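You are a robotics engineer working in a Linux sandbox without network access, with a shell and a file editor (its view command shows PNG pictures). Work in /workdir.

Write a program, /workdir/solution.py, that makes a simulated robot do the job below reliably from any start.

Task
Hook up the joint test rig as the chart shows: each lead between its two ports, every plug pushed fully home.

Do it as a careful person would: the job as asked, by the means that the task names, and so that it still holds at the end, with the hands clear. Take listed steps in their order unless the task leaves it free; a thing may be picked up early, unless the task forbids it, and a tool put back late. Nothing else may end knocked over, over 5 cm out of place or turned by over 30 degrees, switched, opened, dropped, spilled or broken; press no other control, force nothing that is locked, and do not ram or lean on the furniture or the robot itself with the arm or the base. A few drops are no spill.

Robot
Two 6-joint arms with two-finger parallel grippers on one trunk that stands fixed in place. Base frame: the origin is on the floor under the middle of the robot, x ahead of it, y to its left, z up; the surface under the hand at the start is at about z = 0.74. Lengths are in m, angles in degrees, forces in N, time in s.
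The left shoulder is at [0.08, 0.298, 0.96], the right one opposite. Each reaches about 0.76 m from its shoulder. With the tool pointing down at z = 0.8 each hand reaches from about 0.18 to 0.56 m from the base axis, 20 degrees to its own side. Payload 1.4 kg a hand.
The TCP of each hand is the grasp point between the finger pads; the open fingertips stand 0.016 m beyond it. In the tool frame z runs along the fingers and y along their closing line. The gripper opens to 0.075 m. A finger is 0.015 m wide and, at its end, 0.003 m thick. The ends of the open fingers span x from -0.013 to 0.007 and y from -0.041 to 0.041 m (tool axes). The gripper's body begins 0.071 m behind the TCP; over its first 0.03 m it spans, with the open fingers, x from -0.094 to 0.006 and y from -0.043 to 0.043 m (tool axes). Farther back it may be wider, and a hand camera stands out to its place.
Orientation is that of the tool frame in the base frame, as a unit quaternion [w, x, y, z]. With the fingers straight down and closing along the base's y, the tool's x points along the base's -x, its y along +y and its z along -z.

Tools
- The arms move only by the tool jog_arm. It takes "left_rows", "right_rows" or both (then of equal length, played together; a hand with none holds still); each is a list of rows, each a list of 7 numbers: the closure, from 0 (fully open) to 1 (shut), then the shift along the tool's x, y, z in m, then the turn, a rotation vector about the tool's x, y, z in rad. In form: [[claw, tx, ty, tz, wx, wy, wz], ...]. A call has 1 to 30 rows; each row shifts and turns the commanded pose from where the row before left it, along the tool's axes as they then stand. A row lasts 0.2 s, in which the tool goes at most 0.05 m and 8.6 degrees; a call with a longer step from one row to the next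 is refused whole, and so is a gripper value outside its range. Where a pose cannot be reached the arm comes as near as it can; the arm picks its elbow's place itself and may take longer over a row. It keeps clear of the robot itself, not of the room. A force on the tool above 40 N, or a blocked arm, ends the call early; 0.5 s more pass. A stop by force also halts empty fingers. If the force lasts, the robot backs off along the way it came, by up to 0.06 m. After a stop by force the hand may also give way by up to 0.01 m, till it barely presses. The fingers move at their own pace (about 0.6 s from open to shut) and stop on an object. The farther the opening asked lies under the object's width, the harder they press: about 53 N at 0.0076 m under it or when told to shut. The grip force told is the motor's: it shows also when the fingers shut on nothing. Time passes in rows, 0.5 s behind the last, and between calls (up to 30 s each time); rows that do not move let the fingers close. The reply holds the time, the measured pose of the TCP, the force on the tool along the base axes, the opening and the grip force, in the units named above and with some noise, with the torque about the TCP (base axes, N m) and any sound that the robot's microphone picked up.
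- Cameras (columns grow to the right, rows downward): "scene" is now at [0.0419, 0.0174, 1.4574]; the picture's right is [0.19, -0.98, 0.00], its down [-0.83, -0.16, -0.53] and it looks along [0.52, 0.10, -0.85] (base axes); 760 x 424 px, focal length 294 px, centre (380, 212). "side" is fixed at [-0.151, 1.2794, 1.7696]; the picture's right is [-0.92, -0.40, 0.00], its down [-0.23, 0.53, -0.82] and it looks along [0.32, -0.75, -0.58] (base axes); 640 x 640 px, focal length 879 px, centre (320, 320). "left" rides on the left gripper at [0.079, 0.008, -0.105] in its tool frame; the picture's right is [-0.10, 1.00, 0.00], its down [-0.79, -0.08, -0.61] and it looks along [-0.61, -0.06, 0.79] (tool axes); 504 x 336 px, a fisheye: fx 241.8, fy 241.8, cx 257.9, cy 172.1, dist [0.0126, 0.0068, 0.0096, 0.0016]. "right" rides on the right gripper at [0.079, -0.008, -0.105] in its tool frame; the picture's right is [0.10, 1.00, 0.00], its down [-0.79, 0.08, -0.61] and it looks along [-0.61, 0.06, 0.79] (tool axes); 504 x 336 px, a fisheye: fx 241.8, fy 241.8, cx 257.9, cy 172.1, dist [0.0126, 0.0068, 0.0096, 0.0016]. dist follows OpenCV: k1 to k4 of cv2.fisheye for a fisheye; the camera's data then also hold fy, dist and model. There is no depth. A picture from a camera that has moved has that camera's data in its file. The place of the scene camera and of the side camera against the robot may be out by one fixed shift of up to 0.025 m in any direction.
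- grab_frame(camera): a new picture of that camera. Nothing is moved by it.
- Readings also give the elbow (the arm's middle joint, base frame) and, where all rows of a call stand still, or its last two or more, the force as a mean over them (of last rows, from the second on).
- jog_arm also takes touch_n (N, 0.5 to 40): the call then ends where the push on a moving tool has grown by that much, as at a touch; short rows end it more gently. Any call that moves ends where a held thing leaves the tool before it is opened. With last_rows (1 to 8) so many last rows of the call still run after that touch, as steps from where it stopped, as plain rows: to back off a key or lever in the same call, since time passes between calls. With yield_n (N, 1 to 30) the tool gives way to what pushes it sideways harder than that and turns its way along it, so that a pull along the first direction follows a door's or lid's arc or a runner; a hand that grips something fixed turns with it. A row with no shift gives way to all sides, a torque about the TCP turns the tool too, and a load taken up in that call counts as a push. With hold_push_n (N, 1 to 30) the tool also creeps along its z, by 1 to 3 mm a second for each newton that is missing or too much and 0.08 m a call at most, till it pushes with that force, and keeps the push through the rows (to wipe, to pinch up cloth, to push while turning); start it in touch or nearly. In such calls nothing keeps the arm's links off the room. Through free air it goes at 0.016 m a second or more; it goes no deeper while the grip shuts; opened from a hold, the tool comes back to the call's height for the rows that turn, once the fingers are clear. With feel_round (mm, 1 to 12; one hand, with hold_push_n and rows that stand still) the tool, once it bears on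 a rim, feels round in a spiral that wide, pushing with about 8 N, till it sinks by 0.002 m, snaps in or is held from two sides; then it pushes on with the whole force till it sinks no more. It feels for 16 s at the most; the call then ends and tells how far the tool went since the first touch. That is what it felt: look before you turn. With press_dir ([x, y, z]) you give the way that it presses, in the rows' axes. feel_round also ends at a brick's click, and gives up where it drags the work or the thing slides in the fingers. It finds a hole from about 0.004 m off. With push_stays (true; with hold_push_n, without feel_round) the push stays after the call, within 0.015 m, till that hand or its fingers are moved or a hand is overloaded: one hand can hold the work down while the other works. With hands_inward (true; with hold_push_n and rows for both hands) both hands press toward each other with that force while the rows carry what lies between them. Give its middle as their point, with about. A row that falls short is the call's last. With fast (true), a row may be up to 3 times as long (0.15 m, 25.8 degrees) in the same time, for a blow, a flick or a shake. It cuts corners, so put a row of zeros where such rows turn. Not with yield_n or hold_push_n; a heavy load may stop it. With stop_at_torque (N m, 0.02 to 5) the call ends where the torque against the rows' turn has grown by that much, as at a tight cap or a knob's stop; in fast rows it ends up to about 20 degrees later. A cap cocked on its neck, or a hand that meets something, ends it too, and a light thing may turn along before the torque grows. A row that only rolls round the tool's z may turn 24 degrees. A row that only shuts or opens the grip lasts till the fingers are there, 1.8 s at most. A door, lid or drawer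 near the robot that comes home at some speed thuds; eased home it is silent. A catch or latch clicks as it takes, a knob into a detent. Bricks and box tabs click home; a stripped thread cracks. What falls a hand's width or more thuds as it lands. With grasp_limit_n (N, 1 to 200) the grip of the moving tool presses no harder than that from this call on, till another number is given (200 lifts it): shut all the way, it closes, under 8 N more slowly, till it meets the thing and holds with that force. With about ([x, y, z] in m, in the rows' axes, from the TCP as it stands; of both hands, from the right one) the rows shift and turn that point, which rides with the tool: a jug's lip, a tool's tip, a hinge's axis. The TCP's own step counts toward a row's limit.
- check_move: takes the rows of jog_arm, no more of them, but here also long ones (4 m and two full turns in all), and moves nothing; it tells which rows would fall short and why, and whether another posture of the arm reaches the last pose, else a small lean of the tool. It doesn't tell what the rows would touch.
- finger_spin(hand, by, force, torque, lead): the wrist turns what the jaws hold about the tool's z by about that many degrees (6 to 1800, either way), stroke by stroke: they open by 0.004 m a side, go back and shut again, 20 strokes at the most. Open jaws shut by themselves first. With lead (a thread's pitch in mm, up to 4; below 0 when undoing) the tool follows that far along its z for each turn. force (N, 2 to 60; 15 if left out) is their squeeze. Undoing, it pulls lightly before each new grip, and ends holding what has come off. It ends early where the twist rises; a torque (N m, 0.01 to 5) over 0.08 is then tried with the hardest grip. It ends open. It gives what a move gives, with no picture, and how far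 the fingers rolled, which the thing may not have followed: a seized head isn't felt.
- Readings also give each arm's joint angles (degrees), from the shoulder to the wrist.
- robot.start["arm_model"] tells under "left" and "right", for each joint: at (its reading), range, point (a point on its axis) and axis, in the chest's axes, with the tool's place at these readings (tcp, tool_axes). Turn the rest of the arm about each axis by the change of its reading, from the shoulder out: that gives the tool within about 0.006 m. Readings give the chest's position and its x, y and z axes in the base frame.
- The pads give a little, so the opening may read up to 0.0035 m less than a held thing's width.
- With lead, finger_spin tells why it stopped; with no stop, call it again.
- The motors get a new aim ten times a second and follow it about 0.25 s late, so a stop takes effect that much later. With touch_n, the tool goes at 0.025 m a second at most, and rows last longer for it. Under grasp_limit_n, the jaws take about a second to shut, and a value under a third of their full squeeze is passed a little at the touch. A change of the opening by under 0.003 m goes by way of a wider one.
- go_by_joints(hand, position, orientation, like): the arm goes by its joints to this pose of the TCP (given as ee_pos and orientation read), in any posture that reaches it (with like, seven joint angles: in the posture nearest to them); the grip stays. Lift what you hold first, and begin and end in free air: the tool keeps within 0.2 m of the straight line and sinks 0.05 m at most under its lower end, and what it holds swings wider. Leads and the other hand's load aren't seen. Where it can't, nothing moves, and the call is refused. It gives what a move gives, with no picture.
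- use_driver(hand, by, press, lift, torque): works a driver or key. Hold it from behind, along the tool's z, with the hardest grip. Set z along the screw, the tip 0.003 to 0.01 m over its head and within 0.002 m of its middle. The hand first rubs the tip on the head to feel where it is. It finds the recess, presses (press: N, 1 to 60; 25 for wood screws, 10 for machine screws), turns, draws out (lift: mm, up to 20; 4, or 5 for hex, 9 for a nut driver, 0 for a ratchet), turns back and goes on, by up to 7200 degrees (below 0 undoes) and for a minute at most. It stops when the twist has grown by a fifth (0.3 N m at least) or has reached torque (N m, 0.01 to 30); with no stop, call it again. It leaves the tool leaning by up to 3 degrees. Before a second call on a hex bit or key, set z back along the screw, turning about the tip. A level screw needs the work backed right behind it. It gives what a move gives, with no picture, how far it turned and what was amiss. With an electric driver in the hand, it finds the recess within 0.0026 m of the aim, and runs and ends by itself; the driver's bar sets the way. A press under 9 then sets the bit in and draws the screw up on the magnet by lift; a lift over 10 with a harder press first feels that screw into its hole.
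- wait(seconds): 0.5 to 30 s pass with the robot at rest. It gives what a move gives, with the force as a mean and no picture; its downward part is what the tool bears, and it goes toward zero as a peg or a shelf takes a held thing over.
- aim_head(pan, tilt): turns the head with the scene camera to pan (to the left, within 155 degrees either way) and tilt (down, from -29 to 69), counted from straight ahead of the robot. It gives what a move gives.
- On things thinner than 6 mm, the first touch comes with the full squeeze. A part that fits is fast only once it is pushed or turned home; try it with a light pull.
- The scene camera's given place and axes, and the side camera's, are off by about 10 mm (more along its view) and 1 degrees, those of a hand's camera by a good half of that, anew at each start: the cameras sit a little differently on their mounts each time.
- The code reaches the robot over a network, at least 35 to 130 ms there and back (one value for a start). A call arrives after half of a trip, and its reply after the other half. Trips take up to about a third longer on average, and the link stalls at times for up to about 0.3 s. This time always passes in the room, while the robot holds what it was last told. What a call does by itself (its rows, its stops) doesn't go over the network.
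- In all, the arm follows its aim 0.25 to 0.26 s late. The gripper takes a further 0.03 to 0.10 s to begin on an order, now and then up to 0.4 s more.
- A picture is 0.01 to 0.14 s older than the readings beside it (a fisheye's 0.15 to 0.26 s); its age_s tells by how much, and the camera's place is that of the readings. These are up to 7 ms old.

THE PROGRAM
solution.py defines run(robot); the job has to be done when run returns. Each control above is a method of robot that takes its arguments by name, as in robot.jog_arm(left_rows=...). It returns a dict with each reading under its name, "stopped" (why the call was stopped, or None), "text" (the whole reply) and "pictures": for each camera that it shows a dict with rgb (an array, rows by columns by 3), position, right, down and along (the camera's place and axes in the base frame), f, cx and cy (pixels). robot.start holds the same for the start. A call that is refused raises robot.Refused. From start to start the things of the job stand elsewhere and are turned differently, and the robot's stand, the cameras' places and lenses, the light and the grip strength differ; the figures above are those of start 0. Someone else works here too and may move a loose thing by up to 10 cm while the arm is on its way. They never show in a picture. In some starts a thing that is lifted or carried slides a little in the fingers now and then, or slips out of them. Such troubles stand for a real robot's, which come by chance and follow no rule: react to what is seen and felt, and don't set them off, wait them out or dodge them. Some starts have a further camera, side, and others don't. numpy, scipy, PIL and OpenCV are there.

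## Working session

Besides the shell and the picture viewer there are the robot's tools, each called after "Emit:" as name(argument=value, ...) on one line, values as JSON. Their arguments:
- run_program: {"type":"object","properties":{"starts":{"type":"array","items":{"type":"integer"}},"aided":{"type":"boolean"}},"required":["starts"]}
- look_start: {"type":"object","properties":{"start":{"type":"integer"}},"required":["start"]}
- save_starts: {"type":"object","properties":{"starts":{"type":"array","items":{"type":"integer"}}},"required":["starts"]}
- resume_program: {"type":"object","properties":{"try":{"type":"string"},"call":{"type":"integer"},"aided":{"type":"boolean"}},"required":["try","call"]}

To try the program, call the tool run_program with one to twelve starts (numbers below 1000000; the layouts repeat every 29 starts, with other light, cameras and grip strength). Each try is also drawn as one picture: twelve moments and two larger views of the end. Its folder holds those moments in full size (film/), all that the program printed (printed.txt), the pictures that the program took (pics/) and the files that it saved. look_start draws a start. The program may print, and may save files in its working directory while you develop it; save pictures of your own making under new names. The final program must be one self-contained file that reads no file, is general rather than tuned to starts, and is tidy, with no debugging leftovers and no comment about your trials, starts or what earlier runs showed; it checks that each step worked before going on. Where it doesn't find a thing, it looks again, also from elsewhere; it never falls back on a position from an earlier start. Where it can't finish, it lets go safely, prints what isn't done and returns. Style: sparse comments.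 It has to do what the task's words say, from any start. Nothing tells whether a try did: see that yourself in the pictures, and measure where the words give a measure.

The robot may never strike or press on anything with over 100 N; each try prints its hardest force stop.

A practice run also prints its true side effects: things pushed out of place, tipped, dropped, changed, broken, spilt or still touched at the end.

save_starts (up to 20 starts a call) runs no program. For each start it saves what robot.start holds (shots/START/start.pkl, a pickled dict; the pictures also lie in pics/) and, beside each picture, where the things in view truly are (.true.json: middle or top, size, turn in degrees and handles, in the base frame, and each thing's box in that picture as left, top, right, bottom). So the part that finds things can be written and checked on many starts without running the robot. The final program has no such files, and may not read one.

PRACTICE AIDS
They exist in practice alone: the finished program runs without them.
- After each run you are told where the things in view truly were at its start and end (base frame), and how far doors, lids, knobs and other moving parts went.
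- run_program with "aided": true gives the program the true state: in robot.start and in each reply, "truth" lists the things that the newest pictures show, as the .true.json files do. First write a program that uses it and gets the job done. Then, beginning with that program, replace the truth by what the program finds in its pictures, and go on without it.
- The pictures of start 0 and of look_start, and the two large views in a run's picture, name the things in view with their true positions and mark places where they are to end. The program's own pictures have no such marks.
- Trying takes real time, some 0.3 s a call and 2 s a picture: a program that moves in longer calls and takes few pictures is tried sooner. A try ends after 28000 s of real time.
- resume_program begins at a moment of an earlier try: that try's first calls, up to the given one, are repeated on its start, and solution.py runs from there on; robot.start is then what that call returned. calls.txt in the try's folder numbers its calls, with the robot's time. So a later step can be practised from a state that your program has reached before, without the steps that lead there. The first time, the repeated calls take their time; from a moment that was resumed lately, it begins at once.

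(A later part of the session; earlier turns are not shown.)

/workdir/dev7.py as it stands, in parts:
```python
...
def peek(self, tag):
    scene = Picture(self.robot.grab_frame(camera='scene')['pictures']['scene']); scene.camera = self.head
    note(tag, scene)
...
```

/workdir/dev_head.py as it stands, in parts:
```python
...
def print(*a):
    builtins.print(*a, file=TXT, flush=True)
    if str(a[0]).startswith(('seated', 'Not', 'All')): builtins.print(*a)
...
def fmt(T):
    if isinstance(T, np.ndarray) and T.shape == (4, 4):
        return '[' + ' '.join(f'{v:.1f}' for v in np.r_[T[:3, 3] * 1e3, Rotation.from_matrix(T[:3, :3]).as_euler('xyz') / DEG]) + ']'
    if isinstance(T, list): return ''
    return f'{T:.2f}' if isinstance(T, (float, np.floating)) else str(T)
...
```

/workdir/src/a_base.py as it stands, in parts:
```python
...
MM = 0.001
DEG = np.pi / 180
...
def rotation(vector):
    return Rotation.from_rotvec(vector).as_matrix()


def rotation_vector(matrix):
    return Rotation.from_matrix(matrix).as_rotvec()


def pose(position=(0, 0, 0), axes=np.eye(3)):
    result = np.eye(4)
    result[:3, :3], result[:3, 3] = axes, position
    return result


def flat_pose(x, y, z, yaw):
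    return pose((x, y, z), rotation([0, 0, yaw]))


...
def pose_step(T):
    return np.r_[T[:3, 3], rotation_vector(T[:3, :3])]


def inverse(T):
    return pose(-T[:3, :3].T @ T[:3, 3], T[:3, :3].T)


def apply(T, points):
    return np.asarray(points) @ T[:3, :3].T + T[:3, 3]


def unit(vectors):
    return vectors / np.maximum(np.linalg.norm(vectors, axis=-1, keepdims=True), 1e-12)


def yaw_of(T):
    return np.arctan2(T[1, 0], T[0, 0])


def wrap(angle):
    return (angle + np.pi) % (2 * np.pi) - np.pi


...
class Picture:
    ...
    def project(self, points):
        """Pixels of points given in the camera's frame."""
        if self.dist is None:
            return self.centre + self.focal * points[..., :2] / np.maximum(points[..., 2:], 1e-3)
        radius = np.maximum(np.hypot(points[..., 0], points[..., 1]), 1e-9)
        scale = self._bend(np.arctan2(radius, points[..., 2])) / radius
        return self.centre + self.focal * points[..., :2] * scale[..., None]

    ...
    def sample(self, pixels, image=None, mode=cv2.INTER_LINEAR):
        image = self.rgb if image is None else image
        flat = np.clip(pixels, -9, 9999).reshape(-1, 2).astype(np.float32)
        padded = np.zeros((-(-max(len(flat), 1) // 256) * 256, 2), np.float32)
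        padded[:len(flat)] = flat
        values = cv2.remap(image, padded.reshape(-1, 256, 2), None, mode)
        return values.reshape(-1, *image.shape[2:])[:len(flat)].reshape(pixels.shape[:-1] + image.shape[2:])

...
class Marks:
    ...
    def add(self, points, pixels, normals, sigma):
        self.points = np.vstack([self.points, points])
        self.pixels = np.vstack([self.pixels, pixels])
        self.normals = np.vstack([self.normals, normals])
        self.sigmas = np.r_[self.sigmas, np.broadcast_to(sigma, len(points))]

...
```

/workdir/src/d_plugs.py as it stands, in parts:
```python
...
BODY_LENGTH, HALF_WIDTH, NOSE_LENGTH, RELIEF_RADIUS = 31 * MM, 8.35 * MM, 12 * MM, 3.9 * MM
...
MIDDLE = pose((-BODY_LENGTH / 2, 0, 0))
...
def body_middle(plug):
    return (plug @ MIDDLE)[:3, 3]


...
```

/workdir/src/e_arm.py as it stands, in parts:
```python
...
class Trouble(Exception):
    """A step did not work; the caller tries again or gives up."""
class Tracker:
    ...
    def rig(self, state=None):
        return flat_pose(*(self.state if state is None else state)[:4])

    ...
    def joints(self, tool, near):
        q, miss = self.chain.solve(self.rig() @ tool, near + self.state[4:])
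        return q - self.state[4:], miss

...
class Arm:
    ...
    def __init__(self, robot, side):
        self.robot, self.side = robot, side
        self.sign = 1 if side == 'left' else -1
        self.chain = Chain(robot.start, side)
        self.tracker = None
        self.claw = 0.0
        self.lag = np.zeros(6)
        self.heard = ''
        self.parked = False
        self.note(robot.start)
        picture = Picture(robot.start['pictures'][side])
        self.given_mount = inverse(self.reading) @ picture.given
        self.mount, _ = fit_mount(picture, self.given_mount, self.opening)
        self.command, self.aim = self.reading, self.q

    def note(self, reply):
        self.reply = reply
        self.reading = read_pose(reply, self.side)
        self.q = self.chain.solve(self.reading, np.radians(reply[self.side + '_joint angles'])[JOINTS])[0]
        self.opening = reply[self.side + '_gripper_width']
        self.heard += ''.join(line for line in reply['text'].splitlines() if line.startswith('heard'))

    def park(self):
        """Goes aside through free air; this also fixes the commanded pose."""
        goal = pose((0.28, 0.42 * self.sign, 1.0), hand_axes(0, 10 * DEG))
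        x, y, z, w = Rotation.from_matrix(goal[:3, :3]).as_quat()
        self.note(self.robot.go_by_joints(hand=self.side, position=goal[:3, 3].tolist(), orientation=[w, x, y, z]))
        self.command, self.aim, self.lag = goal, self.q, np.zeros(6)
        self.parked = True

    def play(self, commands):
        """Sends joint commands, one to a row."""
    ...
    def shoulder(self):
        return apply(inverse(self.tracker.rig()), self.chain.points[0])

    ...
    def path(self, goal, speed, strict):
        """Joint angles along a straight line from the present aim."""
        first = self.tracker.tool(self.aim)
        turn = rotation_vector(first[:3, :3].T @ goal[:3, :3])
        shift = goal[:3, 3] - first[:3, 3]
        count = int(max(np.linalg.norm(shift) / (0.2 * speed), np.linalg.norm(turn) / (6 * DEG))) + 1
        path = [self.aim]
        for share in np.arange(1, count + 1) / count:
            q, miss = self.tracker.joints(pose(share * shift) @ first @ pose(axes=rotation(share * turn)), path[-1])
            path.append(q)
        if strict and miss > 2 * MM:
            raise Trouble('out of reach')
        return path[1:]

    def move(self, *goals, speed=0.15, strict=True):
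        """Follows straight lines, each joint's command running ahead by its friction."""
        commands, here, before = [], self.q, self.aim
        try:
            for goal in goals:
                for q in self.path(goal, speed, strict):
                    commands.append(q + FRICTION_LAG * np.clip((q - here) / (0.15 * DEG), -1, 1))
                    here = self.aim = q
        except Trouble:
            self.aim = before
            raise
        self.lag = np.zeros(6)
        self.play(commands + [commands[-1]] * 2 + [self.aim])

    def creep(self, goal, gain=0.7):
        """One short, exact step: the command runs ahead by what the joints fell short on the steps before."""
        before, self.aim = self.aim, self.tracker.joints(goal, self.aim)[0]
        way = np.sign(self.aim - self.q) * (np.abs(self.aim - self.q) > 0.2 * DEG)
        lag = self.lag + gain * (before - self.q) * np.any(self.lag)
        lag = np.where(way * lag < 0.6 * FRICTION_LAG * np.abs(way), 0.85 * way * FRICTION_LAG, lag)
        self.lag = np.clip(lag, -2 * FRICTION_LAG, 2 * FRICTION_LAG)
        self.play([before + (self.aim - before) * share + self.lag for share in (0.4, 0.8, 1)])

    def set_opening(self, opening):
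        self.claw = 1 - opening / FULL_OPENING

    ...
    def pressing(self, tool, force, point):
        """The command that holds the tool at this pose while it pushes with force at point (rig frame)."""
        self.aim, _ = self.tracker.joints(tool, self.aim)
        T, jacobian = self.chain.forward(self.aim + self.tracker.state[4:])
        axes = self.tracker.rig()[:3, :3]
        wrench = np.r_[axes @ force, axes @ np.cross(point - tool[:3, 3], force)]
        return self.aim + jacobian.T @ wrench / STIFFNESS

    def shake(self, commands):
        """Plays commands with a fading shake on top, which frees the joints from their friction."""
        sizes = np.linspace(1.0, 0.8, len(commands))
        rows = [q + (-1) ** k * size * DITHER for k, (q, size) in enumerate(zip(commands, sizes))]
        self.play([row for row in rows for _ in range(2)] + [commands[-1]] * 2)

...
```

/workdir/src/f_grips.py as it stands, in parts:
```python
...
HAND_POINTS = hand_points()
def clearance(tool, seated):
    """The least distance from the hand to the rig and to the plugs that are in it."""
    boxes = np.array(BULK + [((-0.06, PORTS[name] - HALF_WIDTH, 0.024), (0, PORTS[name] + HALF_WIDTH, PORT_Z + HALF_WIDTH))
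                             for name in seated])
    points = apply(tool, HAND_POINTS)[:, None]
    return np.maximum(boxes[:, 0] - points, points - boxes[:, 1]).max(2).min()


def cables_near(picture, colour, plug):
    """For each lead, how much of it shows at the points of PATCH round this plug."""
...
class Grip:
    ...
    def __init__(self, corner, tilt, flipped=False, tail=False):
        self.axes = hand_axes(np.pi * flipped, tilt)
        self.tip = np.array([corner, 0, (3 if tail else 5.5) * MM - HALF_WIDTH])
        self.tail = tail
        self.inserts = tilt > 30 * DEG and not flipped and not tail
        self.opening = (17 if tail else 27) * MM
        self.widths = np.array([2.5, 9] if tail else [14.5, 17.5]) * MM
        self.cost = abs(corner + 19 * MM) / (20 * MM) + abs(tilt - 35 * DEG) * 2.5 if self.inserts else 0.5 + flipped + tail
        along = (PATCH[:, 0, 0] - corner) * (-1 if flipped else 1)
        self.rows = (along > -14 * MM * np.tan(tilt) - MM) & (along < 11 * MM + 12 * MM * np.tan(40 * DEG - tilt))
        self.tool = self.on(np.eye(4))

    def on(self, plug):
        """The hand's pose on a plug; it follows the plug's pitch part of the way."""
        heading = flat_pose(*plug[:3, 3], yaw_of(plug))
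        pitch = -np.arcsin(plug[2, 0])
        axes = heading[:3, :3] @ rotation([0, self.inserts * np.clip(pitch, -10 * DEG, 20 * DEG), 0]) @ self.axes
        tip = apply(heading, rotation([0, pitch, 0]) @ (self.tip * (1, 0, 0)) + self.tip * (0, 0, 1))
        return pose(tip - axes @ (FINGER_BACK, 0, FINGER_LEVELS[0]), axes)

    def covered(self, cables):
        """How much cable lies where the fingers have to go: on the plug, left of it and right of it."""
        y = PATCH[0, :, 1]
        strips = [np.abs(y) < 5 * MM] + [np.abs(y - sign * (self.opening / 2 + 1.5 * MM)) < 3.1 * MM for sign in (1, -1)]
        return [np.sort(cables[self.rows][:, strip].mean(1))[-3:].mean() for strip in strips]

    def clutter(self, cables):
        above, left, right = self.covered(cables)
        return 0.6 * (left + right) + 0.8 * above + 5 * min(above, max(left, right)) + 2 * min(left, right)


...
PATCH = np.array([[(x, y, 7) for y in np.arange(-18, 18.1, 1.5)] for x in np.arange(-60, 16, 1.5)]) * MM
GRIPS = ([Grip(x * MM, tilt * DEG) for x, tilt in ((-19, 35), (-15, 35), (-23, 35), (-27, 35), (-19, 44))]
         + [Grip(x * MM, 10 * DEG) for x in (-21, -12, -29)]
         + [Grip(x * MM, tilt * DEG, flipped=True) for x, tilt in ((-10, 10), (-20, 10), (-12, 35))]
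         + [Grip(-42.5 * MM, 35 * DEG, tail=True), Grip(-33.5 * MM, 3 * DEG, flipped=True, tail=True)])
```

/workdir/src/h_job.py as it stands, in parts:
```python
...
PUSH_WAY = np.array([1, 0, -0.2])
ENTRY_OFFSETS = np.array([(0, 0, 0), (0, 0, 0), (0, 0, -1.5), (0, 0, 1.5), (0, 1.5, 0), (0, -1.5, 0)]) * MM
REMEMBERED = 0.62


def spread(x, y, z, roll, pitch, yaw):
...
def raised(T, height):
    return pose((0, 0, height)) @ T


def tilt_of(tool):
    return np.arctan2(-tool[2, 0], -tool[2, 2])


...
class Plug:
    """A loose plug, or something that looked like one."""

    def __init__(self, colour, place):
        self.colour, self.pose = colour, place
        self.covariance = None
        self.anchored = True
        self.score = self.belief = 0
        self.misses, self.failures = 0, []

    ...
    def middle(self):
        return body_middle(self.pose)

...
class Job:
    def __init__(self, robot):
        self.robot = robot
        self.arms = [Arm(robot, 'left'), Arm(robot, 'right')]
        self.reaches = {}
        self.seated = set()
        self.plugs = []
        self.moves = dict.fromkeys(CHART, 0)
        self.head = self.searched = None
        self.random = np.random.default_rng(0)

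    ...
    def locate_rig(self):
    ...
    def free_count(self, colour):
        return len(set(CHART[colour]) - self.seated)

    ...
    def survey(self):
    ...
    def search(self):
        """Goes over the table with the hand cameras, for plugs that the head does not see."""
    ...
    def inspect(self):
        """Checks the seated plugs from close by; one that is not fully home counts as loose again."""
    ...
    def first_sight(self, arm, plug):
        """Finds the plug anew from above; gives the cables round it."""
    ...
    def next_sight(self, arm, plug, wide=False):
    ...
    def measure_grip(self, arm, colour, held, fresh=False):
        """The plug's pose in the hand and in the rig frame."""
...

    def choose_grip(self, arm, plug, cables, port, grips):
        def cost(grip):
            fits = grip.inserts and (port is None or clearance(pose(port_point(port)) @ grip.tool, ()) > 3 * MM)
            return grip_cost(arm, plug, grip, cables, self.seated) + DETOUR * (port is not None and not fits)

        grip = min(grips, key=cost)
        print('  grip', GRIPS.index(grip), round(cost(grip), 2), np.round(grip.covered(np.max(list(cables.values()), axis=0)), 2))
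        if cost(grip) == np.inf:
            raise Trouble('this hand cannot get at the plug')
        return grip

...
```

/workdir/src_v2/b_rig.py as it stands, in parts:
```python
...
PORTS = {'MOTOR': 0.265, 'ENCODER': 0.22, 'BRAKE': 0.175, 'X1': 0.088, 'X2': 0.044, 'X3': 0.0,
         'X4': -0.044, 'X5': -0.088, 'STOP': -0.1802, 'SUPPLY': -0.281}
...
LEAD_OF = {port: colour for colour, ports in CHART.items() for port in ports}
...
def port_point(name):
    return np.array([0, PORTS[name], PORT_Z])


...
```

View /workdir/v/a.png

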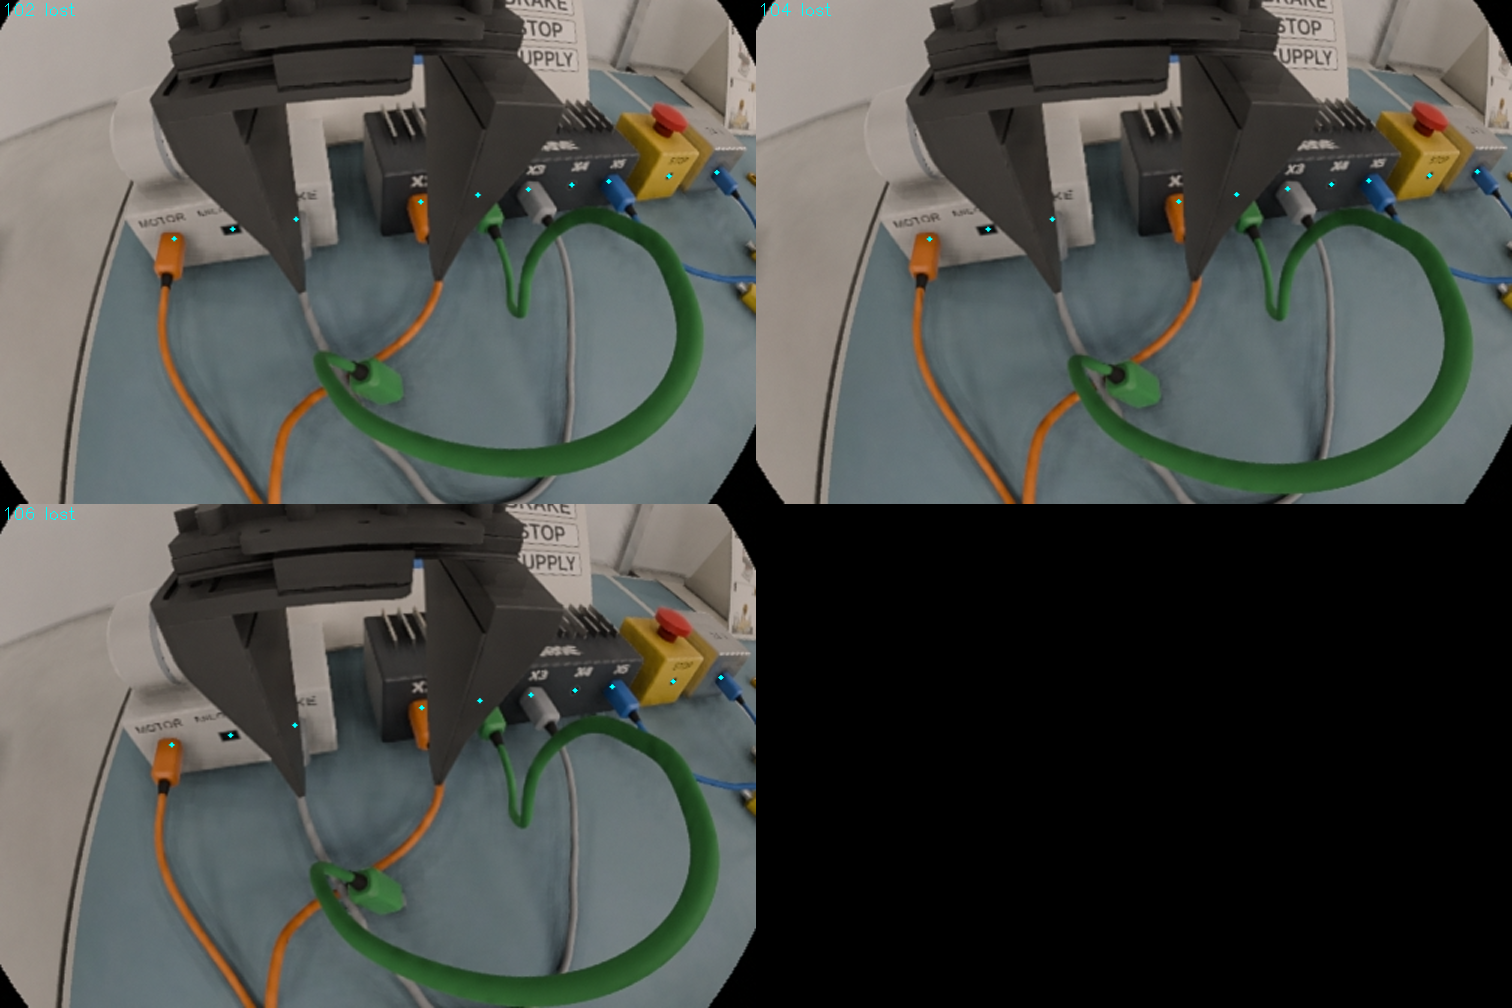

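```bash
cd /workdir && cp -r src src_v3 && cat > src/g_plan.py <<'E'


# ---------------------------------------------------------------- the plan
# The leads go in one by one. Each is lifted clear of the others by one plug and laid down again on the way
# to the port. Its left plug goes into its left port, so that the cable keeps its bend and takes no twist.

PLACES = np.array([(x, y, HALF_WIDTH) for x in (-0.075, -0.1, -0.125, -0.15, -0.18, -0.21, -0.235)
                   for y in np.arange(-0.33, 0.395, 0.01)])
PLUG_AXIS = np.array([(x * MM, 0, 0) for x in (21, 7, -7, -23)])
HANG_X, HANG_Z, HANG_PITCH = -0.075, 0.52, 55 * DEG
LANDING_X = -0.11
LANDINGS = np.arange(0.07, 0.151, 0.01)
DETOUR = 2.0


def ramp(value, start, end):
    return np.clip((value - start) / (end - start), 0, 1)


def lying(middle, yaw):
    return flat_pose(*middle, yaw) @ inverse(MIDDLE)


def pitched(x, y, z, yaw, pitch):
    return flat_pose(x, y, z, yaw) @ pose(axes=rotation([0, -pitch, 0]))


def side_of(port):
    """1 for the left port of its lead, -1 for the right one."""
    return np.sign(2 * PORTS[port] - sum(PORTS[name] for name in CHART[LEAD_OF[port]]))


def course(lead):
    """Points on the mat under a connected cable."""
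    first, second = (PORTS[port] for port in CHART[lead])
    depth, width = (np.interp(np.linspace(0, 5, 40), np.arange(6), row)
                    for row in ((0, 0.09, 0.14, 0.18, 0.2, 0.205), (1, 1, 0.8, 0.5, 0.2, 0)))
    return np.vstack([np.column_stack([-depth, (first + second + sign * width * (first - second)) / 2, 0 * depth])
                      for sign in (1, -1)])


COURSES = {lead: course(lead) for lead in CHART}


def cover(lead, middles, yaw=0.0, reach=0.032):
    """From 0 to 1, how near the connected lead passes to plugs that lie at these places."""
    axes = middles[:, None] + PLUG_AXIS @ rotation([0, 0, yaw]).T
    return ramp(np.linalg.norm((axes[:, :, None] - COURSES[lead])[..., :2], axis=3).min((1, 2)), reach, 0.01)


def room_cost(tool, seated):
    room = clearance(tool, seated)
    return np.inf if room < MM else 2 * ramp(room, 5 * MM, 0)


def ease_cost(arm, tool):
    ease = arm.ease(tool)
    return np.inf if ease < 2 * DEG else 1.5 * ramp(ease, 25 * DEG, 0) ** 2


def reach_cost(arm, tool, seated=()):
    return room_cost(tool, seated) + ease_cost(arm, tool)


def grip_cost(arm, plug, grip, seated):
    failed = sum(0.5 + 1.5 * (tried is grip) + 0.5 * (other is arm) for other, tried in plug.failures)
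    return grip.cost + failed + reach_cost(arm, grip.on(plug.pose), seated)


class Reach:
    """What it costs an arm to get at each port, at each of PLACES, and over each port's LANDINGS."""

    def __init__(self, arm):
        tool = GRIPS[0].tool
        self.ports = {port: reach_cost(arm, pose(port_point(port)) @ tool) for port in PORTS}
        self.places = np.array([reach_cost(arm, lying(place, 0) @ tool) for place in PLACES])
        self.hangs = {port: np.array([min(ease_cost(arm, pitched(HANG_X, y, HANG_Z, yaw, HANG_PITCH) @ tool)
                                          for yaw in (0, -arm.sign * 20 * DEG))
                                      for y in PORTS[port] - side_of(port) * LANDINGS]) for port in PORTS}


class Plan:
    """Chooses the next step from a head picture. Sets of leads named "before" are taken as connected."""

    def __init__(self, reaches, scene, loose, seated, moves):
        self.reaches, self.scene, self.loose, self.seated, self.moves = reaches, scene, loose, seated, moves
        self.connected = frozenset(lead for lead in CHART if not self.free_ports(lead))
        for name in ('grip_costs', 'hindrance', 'landing_costs', 'rest'):
            setattr(self, name, functools.cache(getattr(self, name)))

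    def free_ports(self, colour):
        return [port for port in CHART[colour] if port not in self.seated]

    def partner(self, plug):
        return next((other for other in self.loose if other is not plug and other.colour == plug.colour), None)

    def ports_for(self, plug):
        partner = self.partner(plug)
        if partner is None:
            return self.free_ports(plug.colour)
        ahead = plug.pose[:3, 0] + partner.pose[:3, 0]
        side = 1 if np.cross(partner.middle - plug.middle, ahead)[2] > 0 else -1
        crossed = side * wrap(yaw_of(plug.pose) - yaw_of(partner.pose)) > 45 * DEG and not self.moves[plug.colour]
        return [port for port in CHART[plug.colour] if side_of(port) == (-side if crossed else side)]

    def shown(self, lead, points):
        return self.scene.sample(self.scene.project(apply(inverse(self.scene.camera), points)), self.scene.maps[lead])

    def litter(self, lead, places):
        """The share of the ground round each place that the lead takes up now."""
        patch = np.array(list(itertools.product(range(-30, 25, 4), range(-16, 17, 4), [-5]))) * MM
        return self.shown(lead, places[:, None] + patch).mean(1)

    def grip_costs(self, arm, plug):
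        return np.array([grip_cost(arm, plug, grip, self.seated) for grip in GRIPS])

    def hindrance(self, plug, lead, connected):
        """For each grip, how much a lead is in the way: as it lies now, or once it has been connected."""
        if connected:
            rooms = np.array([room_cost(grip.on(plug.pose), CHART[lead]) for grip in GRIPS])
            return rooms + 3 * cover(lead, plug.middle[None], yaw_of(plug.pose)) + 0.3 * self.shown(plug.colour, COURSES[lead]).max()
        cables = cables_near(self.scene, plug.colour, plug.pose)[lead]
        return np.array([grip.clutter(cables) for grip in GRIPS])

    def taking(self, arm, plug, before):
        """The costs of the best grip that can put the plug in, and of the best grip of all."""
        costs = self.grip_costs(arm, plug) + sum(self.hindrance(plug, lead, lead in before - self.connected) for lead in CHART)
        return min(cost for cost, grip in zip(costs, GRIPS) if grip.inserts), costs.min()

    def landing_costs(self, port, before):
        """For each of LANDINGS, the cost of setting the hanging end down so far inward of the port."""
        places = np.array([(LANDING_X, y, HALF_WIDTH) for y in PORTS[port] - side_of(port) * LANDINGS])
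        return 8 * np.abs(LANDINGS - 0.11) + sum(
            cover(lead, places, reach=0.045) if lead in before else 4 * self.litter(lead, places)
            for lead in CHART if lead != LEAD_OF[port])

    def landing(self, arm, port, before):
        costs = self.landing_costs(port, before) + self.reaches[arm].hangs[port]
        return costs.min(), LANDINGS[np.argmin(costs)]

    def first_step(self, colour, before):
        """The cost of going on with a lead, and how: (arm, plug, port, whether this arm can put it in)."""
        options = []
        for plug in self.loose:
            for port in self.ports_for(plug) if plug.colour == colour else ():
                ends = {arm: reach.ports[port] + (len(self.free_ports(colour)) == 2 and self.landing(arm, port, before)[0])
                        for arm, reach in self.reaches.items()}
                for arm, end in ends.items():
                    inserting, holding = self.taking(arm, plug, before)
                    options += [(inserting + end, (arm, plug, port, True)),
                                (holding + DETOUR + min(ends.values()), (arm, plug, port, False))]
        return min(options, key=lambda option: option[0], default=(np.inf, None))

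    def rest(self, before):
        """The cost of the best order of the remaining leads, and that order."""
        return min(((min(self.first_step(lead, before)[0], 20) + self.rest(before | {lead})[0], [lead] + self.rest(before | {lead})[1])
                    for lead in CHART if lead not in before), default=(0, []))

    def place_costs(self, plug, port, lifted):
        """The cost of laying a plug, on its way to a port, at each of PLACES; lifted tells that the whole lead comes along."""
        x, y, _ = PLACES.T
        costs = np.interp(x, (-0.235, -0.18, -0.1, -0.075), (0.6, 0.2, 0, 0.15)) + 4 * np.abs(y - PORTS[port])
        costs += 10 * sum(self.litter(lead, PLACES) for lead in CHART if lead != plug.colour)
        for name in self.seated:
            costs += ramp(np.abs(y - PORTS[name]), 0.035, 0.015) * np.interp(x, (-0.18, -0.1), (0, 4))
        partner = self.partner(plug)
        for other in self.loose:
            if other is not plug and not (lifted and other is partner):
                costs += 5 * ramp(np.abs(y - other.middle[1]), 0.05, 0.03) * ramp(np.abs(x - other.middle[0]), 0.075, 0.055)
        if not lifted:
            ends = [partner.middle] if partner else [port_point(name) for name in CHART[plug.colour] if name in self.seated]
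            distance = np.linalg.norm(PLACES - plug.middle, axis=1)
            costs += 3 * distance + ramp(distance, 0.03, 0.015)
            costs += sum(15 * np.maximum(0, np.linalg.norm(PLACES - end, axis=1) - 0.21) for end in ends)
        return costs + np.min([reach.places + reach.ports[port] for reach in self.reaches.values()], axis=0)
E
python - <<'E'
import re
p='/workdir/src/f_grips.py'; s=open(p).read()
s=s.replace("[14.5, 17.5]","[14.5, 19.8]").replace("abs(corner + 19 * MM)","abs(corner + 21 * MM)").replace("((-19, 35), (-15, 35), (-23, 35), (-27, 35), (-19, 44))","((-21, 35), (-17, 35), (-24, 35), (-27, 35), (-19, 44))")
open(p,'w').write(s)
p='/workdir/src/a_base.py'; s=open(p).read()
s=s.replace('''def apply(T, points):''','''def between(first, last, share):
    turn = rotation_vector(first[:3, :3].T @ last[:3, :3])
    return pose(share * (last - first)[:3, 3]) @ first @ pose(axes=rotation(share * turn))


def apply(T, points):''')
open(p,'w').write(s)
p='/workdir/src/e_arm.py'; s=open(p).read()
s=s.replace('''        turn = rotation_vector(first[:3, :3].T @ goal[:3, :3])
        shift = goal[:3, 3] - first[:3, 3]
        count = int(max(np.linalg.norm(shift) / (0.2 * speed), np.linalg.norm(turn) / (6 * DEG))) + 1
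''','''        step = pose_step(inverse(first) @ goal)
        count = int(max(np.linalg.norm(step[:3]) / (0.2 * speed), np.linalg.norm(step[3:]) / (6 * DEG))) + 1
''').replace("self.tracker.joints(pose(share * shift) @ first @ pose(axes=rotation(share * turn)), path[-1])","self.tracker.joints(between(first, goal, share), path[-1])")
s=s.replace('''        self.play(commands + [commands[-1]] * 2 + [self.aim])
''','''        self.play(commands + [commands[-1]] * 2 + [self.aim])
        if np.linalg.norm((self.command - self.reading)[:3, 3]) > 35 * MM:
            self.command, self.aim = self.reading, self.q
            raise Trouble('the arm fell short')

    def glide(self, goal, speed):
        """A move that starts and ends so softly that a hanging lead does not swing."""
        first = self.tracker.tool(self.aim)
        count = int(max(2.6, 1.5 * np.linalg.norm((goal - first)[:3, 3]) / speed) / 0.2)
        self.move(*[between(first, goal, share * share * (3 - 2 * share)) for share in np.arange(1, count + 1) / count])
''')
open(p,'w').write(s)

p='/workdir/src/h_job.py'; s=open(p).read()
a=s.index('    def choose_grip'); head=s[:a]
head=head.replace("        self.moves = dict.fromkeys(CHART, 0)\n","        self.moves, self.attempts, self.restarts = (dict.fromkeys(CHART, 0) for _ in range(3))\n")
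body='''    def choose_grip(self, arm, plug, cables, port):
        def cost(grip):
            extra = DETOUR if not grip.inserts else room_cost(pose(port_point(port)) @ grip.tool, ())
            return grip_cost(arm, plug, grip, self.seated) + grip.clutter(cables) + min(extra, DETOUR)

        grip = min(GRIPS, key=cost)
        log('  grip', GRIPS.index(grip), round(cost(grip), 2), np.round(grip.covered(cables), 2))
        if cost(grip) == np.inf:
            raise Trouble('this hand cannot get at the plug')
        return grip

    def fetch(self, arm, plug, port):
        """Takes the plug; gives the grip and the plug's pose in the hand."""
        plug.failures.append((arm, None))
        cables = np.max(list(self.first_sight(arm, plug).values()), axis=0)
        grip = self.choose_grip(arm, plug, cables, port)
        plug.failures[-1] = arm, grip

        def goal(height):
            return raised(grip.on(plug.pose), height * MM + max(0, HALF_WIDTH - plug.middle[2]) * plug.anchored)

        # A cable along the plug's top is pushed off by coming down with shut fingers and opening them there.
        parting = not grip.tail and grip.covered(cables)[0] > 0.2
        arm.set_opening(3 * MM if parting else grip.opening)
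        arm.move(goal(95), goal(58), speed=0.15)
        self.next_sight(arm, plug, wide=True)
        if reach_cost(arm, goal(0), self.seated) == np.inf:
            raise Trouble('the plug lies otherwise')
        arm.move(goal(24), speed=0.08)
        self.next_sight(arm, plug)
        for height in (18, 13.5, 13) if parting else (17,):
            arm.creep(goal(height))
        arm.set_opening(grip.opening)
        for height in (13, 13, 9, 6) if parting else (11, 6):
            arm.creep(goal(height))
        self.next_sight(arm, plug)
        for height in (3, 0.7, 0, 0, 0):
            arm.creep(goal(height))
            error = rotation([0, 0, -yaw_of(plug.pose)]) @ (arm.tool() - goal(0))[:3, 3]
            log('  creep', height, error / MM)
            if height < 1 and np.all(np.abs(error) < np.array([2, 3, 1.2]) * MM):
                break
        if error[2] > 4.5 * MM:
            raise Trouble('the fingers rest on something')
        held = inverse(arm.tool()) @ plug.pose
        arm.grip(0)
        log('  width', arm.opening / MM)
        if not grip.widths[0] < arm.opening < grip.widths[1]:
            raise Trouble(f'the fingers shut to {arm.opening / MM:.1f} mm')
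        nose = unit(held[:3, 0] * (1, 0, 1))
        side = np.array([0, np.sign(grip.axes[1, 1]), 0])
        return grip, pose(held[:3, 3] * (1, 0, 1), np.column_stack([nose, side, np.cross(nose, side)]))

    def lift_off(self, arm, held, height):
        """Hand poses that bring the held plug to this height, clear of the rig."""
        first = arm.tool()
        x, _, z = (first @ held)[:3, 3]
        second = raised(first, np.clip(height - z, 0, 20 * MM))
        if x > -25 * MM or clearance(second, self.seated) < min(clearance(first, self.seated), 5 * MM):
            second = pose((-25 * MM, 0, 3 * MM)) @ first
        return second, pose((min(0, -50 * MM - x), 0, height - z)) @ first

    def carry(self, arm, held, goal, height):
        """Takes the hand to goal, with the plug passing at this height."""
        x, _, z = (goal @ held)[:3, 3]
        arm.move(*self.lift_off(arm, held, height), pose((min(0, -50 * MM - x), 0, height - z)) @ goal, goal, speed=0.08)

    def aloft(self, arm, held, x, y, z, yaw, pitch):
        """The hand's pose that holds the plug so, turned and shifted toward the shoulder as far as the arm needs."""
        radial = np.array([x, y, z]) - arm.shoulder()
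        turn = np.clip(np.arctan2(radial[1], radial[0]), -30 * DEG, 30 * DEG) - yaw
        for step in range(30):
            tool = pitched(x, y - np.sign(radial[1]) * 0.01 * max(step - 6, 0), z, yaw + turn * min(step / 6, 1), pitch) @ inverse(held)
            if arm.ease(tool) > 8 * DEG:
                return tool
        raise Trouble('out of reach')

    def draw_out(self, arm, held, end, y, side, inward):
        """Lifts a lead till its other end, which lies at end, hangs free, and lays it down again as a U.

        The held plug comes down at y and the other one further inward; side is 1 if the left one is held."""
        here = arm.tool() @ held
        top = np.clip(end[0] + 0.04, -0.13, HANG_X), np.clip(end[1], here[1, 3] - 0.1, here[1, 3] + 0.1)
        hang = HANG_X, y - side * inward
        at = functools.partial(self.aloft, arm, held)
        arm.move(*self.lift_off(arm, held, 0.09), at(-0.12, (here[1, 3] + top[1]) / 2, 0.25, yaw_of(here) / 2, 30 * DEG),
                 at(*top, 0.4, 0, 50 * DEG), speed=0.09)
        arm.glide(at(*top, HANG_Z, 0, HANG_PITCH), 0.06)
        peek('top')
        arm.glide(at(*hang, HANG_Z, 0, HANG_PITCH), 0.08)
        peek('hang')
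        arm.move(at(*hang, 0.43, 0, HANG_PITCH), speed=0.02)
        peek('down')
        arm.move(at(-0.105, y - 0.2 * side * inward, 0.3, side * 20 * DEG, 20 * DEG), at(-0.1, y + 0.01 * side, 0.15, side * 20 * DEG, 0),
                 at(-0.07, y, 0.07, 0, 0), speed=0.08)

    def choose_place(self, arm, held, costs):
        """The hand's pose that lays the held plug at the cheapest of PLACES that it can reach."""
        def resting(middle, yaw):
            tool = lying(middle, yaw) @ inverse(held)
            tool = tool @ pose(axes=rotation([0, tilt_of(tool) - np.clip(tilt_of(tool), 0, 45 * DEG), 0]))
            lowest = min(apply(tool @ held, [(0, 0, 0), (-BODY_LENGTH, 0, 0)])[:, 2].min() - HALF_WIDTH,
                         apply(tool, HAND_POINTS)[:, 2].min() - 2 * MM)
            return raised(tool, -lowest)

        here = arm.tool() @ held
        best = np.inf, resting((min(body_middle(here)[0], -0.075), body_middle(here)[1], HALF_WIDTH), yaw_of(here))
        costs = costs + np.minimum(self.reaches[arm].places, 3)
        options = sorted((cost + abs(yaw) / 40, index, yaw) for index, cost in enumerate(costs) for yaw in (0, 30, -30, 60, -60, 90, -90))
        for cost, index, yaw in options[:600]:
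            if cost > best[0]:
                break
            tool = resting(PLACES[index], yaw * DEG)
            best = min(best, (cost + reach_cost(arm, tool, self.seated), tool), key=lambda option: option[0])
        return best[1]

    def lay_down(self, arm, plug, held, tool, lowest):
        log('  lay down at', fmt(tool @ held))
        height = np.interp(np.linalg.norm((tool - arm.tool())[:2, 3]), (0.04, 0.12), (lowest, 2 * lowest))
        self.carry(arm, held, raised(tool, 0.6 * lowest), height)
        arm.move(raised(tool, 4 * MM), speed=0.025)
        self.plugs.append(Plug(plug.colour, tool @ held, REMEMBERED))
        arm.grip(38 * MM)
        arm.move(raised(arm.tool(), 20 * MM), speed=0.05)
        arm.set_opening(65 * MM)

    def withdraw(self, arm):
        """Lets go of whatever the hand holds and takes the arm out of the head's view."""
        for back in (1, 0, 2):
            try:
                if arm.opening < 25 * MM and arm.claw > 0.97:
                    arm.grip(arm.opening + 14 * MM)
                tool = arm.tool()
                if not arm.parked and tool[2, 3] < 0.2:
                    arm.move(pose((-8 * MM * back, 0, 30 * MM)) @ tool,
                             pose((-30 * MM * back, 0, max(0.17 - tool[2, 3], 0.04))) @ tool, strict=False)
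                if not arm.parked:
                    arm.park()
                return
            except Trouble as trouble:
                log('TROUBLE withdrawing', trouble)

    def push(self, arm, held, place, forces):
        """Commands that keep the held plug level at place while it pushes with each of these forces."""
        return [arm.pressing(pose(place) @ inverse(held), force * PUSH_WAY, place + (6 * MM, 0, 0)) for force in forces]

    def inserts(self, arm, held, port):
        tool = pose(port_point(port)) @ inverse(held)
        return 20 * DEG < tilt_of(tool) < 51 * DEG and tool[1, 1] > 0 and clearance(tool, self.seated) > -MM and arm.ease(tool) > DEG

    def enter(self, arm, colour, held, mouth):
        """Feeds the nose into a port, on a line along which the shoulder keeps turning one way; gives held and the depth."""
        radial = mouth - arm.shoulder()
        angle = np.arctan2(radial[1], radial[0])
        way = np.array([1, -np.copysign(np.tan(max(0, 20 * DEG - abs(angle))), angle), 0])

        def goal(depth):
            return pose(mouth + depth * MM * way - (NOSE_LENGTH, 0, 0)) @ inverse(held)

        arm.move(goal(-24), speed=0.05)
        for depth in (-18, -14, -10):
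            arm.creep(goal(depth))
        held, _ = self.measure_grip(arm, colour, held)
        for depth in (-7, -4, -2):
            arm.creep(goal(depth))
        log('  before', ((arm.tool() @ held)[:3, 3] - mouth) / MM)
        arm.creep(goal(2), 0.5)
        log('  land', ((arm.tool() @ held)[:3, 3] - mouth) / MM)
        arm.play([q + arm.lag for q in self.push(arm, held, mouth - (8 * MM, 0, 0), (1, 2, 3, 4, 5))])
        arm.shake(self.push(arm, held, mouth - (6 * MM, 0, 0), (5, 6, 7, 7, 7)))
        held, place = self.measure_grip(arm, colour, held)
        return held, place[0, 3]

    def push_home(self, arm, colour, held, port, forces):
        """Pushes till the plug snaps in, then tries it with a light pull; True if it holds."""
        home = port_point(port) - (1.5 * MM, 0, 0)
        snaps = arm.sounds.count('snap')
        for most in forces:
            arm.play(self.push(arm, held, home, np.r_[np.linspace(8, most, 5), [most] * 5, np.linspace(most, 0, 7)]))
            snapped = arm.sounds.count('snap') > snaps
            log('  push', most, snapped)
            if snapped:
                break
        arm.play(self.push(arm, held, home, (-2, -4, -5, -5, -5, -5)))
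        if self.measure_grip(arm, colour, held)[1][0, 3] < (-5.5 if snapped else -2) * MM:
            return False
        self.seated.add(port)
        arm.play(self.push(arm, held, home, (0, 4, 8, 12, 12, 12, 8, 4, 0)))
        return True

    def insert(self, arm, colour, held, port):
        held, _ = self.measure_grip(arm, colour, held)
        for offset in ENTRY_OFFSETS:
            if not self.inserts(arm, held, port):
                raise Trouble('the plug sits askew in the fingers')
            mouth = port_point(port) + offset
            held, depth = self.enter(arm, colour, held, mouth)
            if depth > -10.2 * MM and self.push_home(arm, colour, held, port, (21, 25, 30) if depth > -8.3 * MM else (21,)):
                return
            arm.play(self.push(arm, held, mouth - (15 * MM, 0, 0), (2, 0, -2, -3, -1, 0)))
            if depth < -10.2 * MM:
                held = pose(-np.clip(depth + NOSE_LENGTH - 0.3 * MM, -2 * MM, 2 * MM) * unit(held[:3, 3] - arm.mount[:3, 3])) @ held
        raise Trouble('the plug does not enter')

    def unplug(self, arm, held, port):
        for most in (15, 22, 30):
            arm.play(self.push(arm, held, port_point(port) - (10 * MM, 0, 0), -np.r_[np.linspace(0, most, 8), [most] * 3]))
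            log('  pull', most, fmt(arm.tool() @ held))
            if (arm.tool() @ held)[0, 3] < -NOSE_LENGTH:
                return
        arm.play(self.push(arm, held, port_point(port), (-15, -5, 0, 8, 12, 12, 6, 0)))
        self.seated.add(port)
        raise Trouble('the plug does not come out')

    def handle(self, plan, arm, plug, port):
        """Takes a plug to its port; if this hand cannot put it in, lays it down where that will be easier."""
        colour, partner = plug.colour, plan.partner(plug)
        grip, held = self.fetch(arm, plug, port)
        first = self.free_count(colour) == 2
        self.plugs = [other for other in self.plugs if other.colour != colour]
        self.moves[colour] += 1
        self.searched = None
        try:
            if grip.inserts:
                held, _ = self.measure_grip(arm, colour, held, fresh=True)
                socket = next((name for name in CHART[colour] if np.linalg.norm(plug.pose[:3, 3] - port_point(name)) < NOSE_LENGTH), None)
                if socket and plug.stays and self.push_home(arm, colour, held, socket, (21, 25, 30)):
                    return
                if socket and not plug.stays:
                    self.unplug(arm, held, socket)
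                end = partner.middle if partner else plug.middle
                cost, inward = plan.landing(arm, port, plan.connected)
                if self.inserts(arm, held, port) and (cost < np.inf or not first):
                    if first:
                        self.draw_out(arm, held, end, PORTS[port], side_of(port), inward)
                    else:
                        height = np.interp(abs(plug.pose[1, 3] - PORTS[port]), (0.03, 0.12), (0.06, 0.1))
                        self.carry(arm, held, pose(port_point(port) - (40 * MM, 0, 0)) @ inverse(held), height)
                    arm.move(pose(port_point(port) - (40 * MM, 0, 0)) @ inverse(held), speed=0.08)
                    return self.insert(arm, colour, held, port)
                if first:
                    tool = self.choose_place(arm, held, plan.place_costs(plug, port, True))
                    self.draw_out(arm, held, end, (tool @ held)[1, 3], side_of(port), 0.09)
                    return self.lay_down(arm, plug, held, tool, 40 * MM)
        except Trouble as trouble:
            log('  giving up:', trouble)
            if arm.opening < 2 * MM or (2 - self.free_count(colour)) > (not first):
                return
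        tool = self.choose_place(arm, held, plan.place_costs(plug, port, False))
        self.lay_down(arm, plug, held, tool, (18 if grip.tail else 40) * MM)

    def start_over(self, plan, colour):
        """The step that pulls a lead's one seated plug, so as to lift the lead out anew; it tries the ports in turn."""
        socket = next(port for port in CHART[colour] if port in self.seated)
        self.restarts[colour] += 1
        self.attempts[colour] = 0
        port = socket if self.restarts[colour] % 2 else plan.free_ports(colour)[0]
        arm = min(self.arms, key=lambda arm: self.reaches[arm].ports[socket] + min(plan.landing(arm, port, plan.connected)[0], 5))
        return arm, Plug(colour, pose(port_point(socket)), stays=False), port

    def next_step(self, plan):
        """(arm, plug, port), or None if nothing can be done. A lead that has been begun is finished first."""
        begun = [lead for lead in CHART if self.free_count(lead) == 1]
        order = plan.rest(plan.connected)[1]
        log('  order', round(float(plan.rest(plan.connected)[0]), 1), ' '.join(order))
        for lead in begun + order:
            cost, step = plan.first_step(lead, plan.connected)
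            if self.restarts[lead] > MOST_RESTARTS or self.attempts[lead] > MOST_ATTEMPTS:
                continue
            if lead in begun and (cost == np.inf or self.attempts[lead] > 3):
                return self.start_over(plan, lead)
            if cost < np.inf:
                return step[:3]
        return None

    def step(self):
        """Does the next thing; False if there is nothing to be done."""
        scene, loose = self.survey()
        if len(loose) + len(self.seated) < len(PORTS) and not self.searched:
            self.searched = True
            self.search()
            return True
        plan = Plan(self.reaches, scene, loose, self.seated, self.moves)
        step = self.next_step(plan)
        if step is None:
            return False
        arm, plug, port = step
        log(arm.side, plug.colour, port, fmt(plug.pose))
        self.attempts[plug.colour] += 1
        count = len(self.seated)
        try:
            self.handle(plan, arm, plug, port)
        except Trouble as trouble:
            log('TROUBLE', str(trouble)[:70])
        if len(self.seated) > count:
            self.attempts[plug.colour] = 0
        self.withdraw(arm)
        return True

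    def work(self):
        self.locate_rig()
        for _ in range(MOST_STEPS):
            if len(self.seated) == len(PORTS) or any('pop' in arm.sounds for arm in self.arms):
                self.inspect()
                for arm in self.arms:
                    arm.sounds = ''
            if len(self.seated) == len(PORTS) or not self.step():
                break
        self.survey()
        print('seated', len(self.seated), 'missing', set(PORTS) - self.seated)


def run(robot):
    Job(robot).work()
'''
head=head.replace("REMEMBERED = 0.62\n","REMEMBERED = 0.62\nMOST_STEPS, MOST_ATTEMPTS, MOST_RESTARTS = 18, 10, 3\n")
head=head.replace('''    def __init__(self, colour, place):
        self.colour, self.pose = colour, place''','''    def __init__(self, colour, place, belief=0, stays=True):
        self.colour, self.pose, self.belief, self.stays = colour, place, belief, stays''').replace("        self.score = self.belief = 0\n        self.misses, self.failures = 0, []","        self.score, self.misses, self.failures = 0, 0, []")
head=head.replace("print('","log('")
open(p,'w').write(head+body)
p='/workdir/src/e_arm.py'; s=open(p).read()
s=s.replace("self.heard","self.sounds")
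s=s.replace('''        self.note(self.robot.go_by_joints(hand=self.side, position=goal[:3, 3].tolist(), orientation=[w, x, y, z]))
''','''        try:
            self.note(self.robot.go_by_joints(hand=self.side, position=goal[:3, 3].tolist(), orientation=[w, x, y, z]))
        except self.robot.Refused as refusal:
            raise Trouble(refusal)
''')
open(p,'w').write(s)
E
grep -n "seated" src/h_job.py | sed -n 1,60p | cut -c1-150 | head -5
```

```text
53:        self.seated = set()
88:            good += arm.look(self.seated).support > 0
96:        return len(set(CHART[colour]) - self.seated)
102:            if any(off_ray(picture, middle, body_middle(pose(port_point(port)))) < 14 * MM for port in self.seated & set(CHART[colour])):
141:            if clearance(tool, self.seated) > 15 * MM and arm.ease(tool) > 6 * DEG:
```

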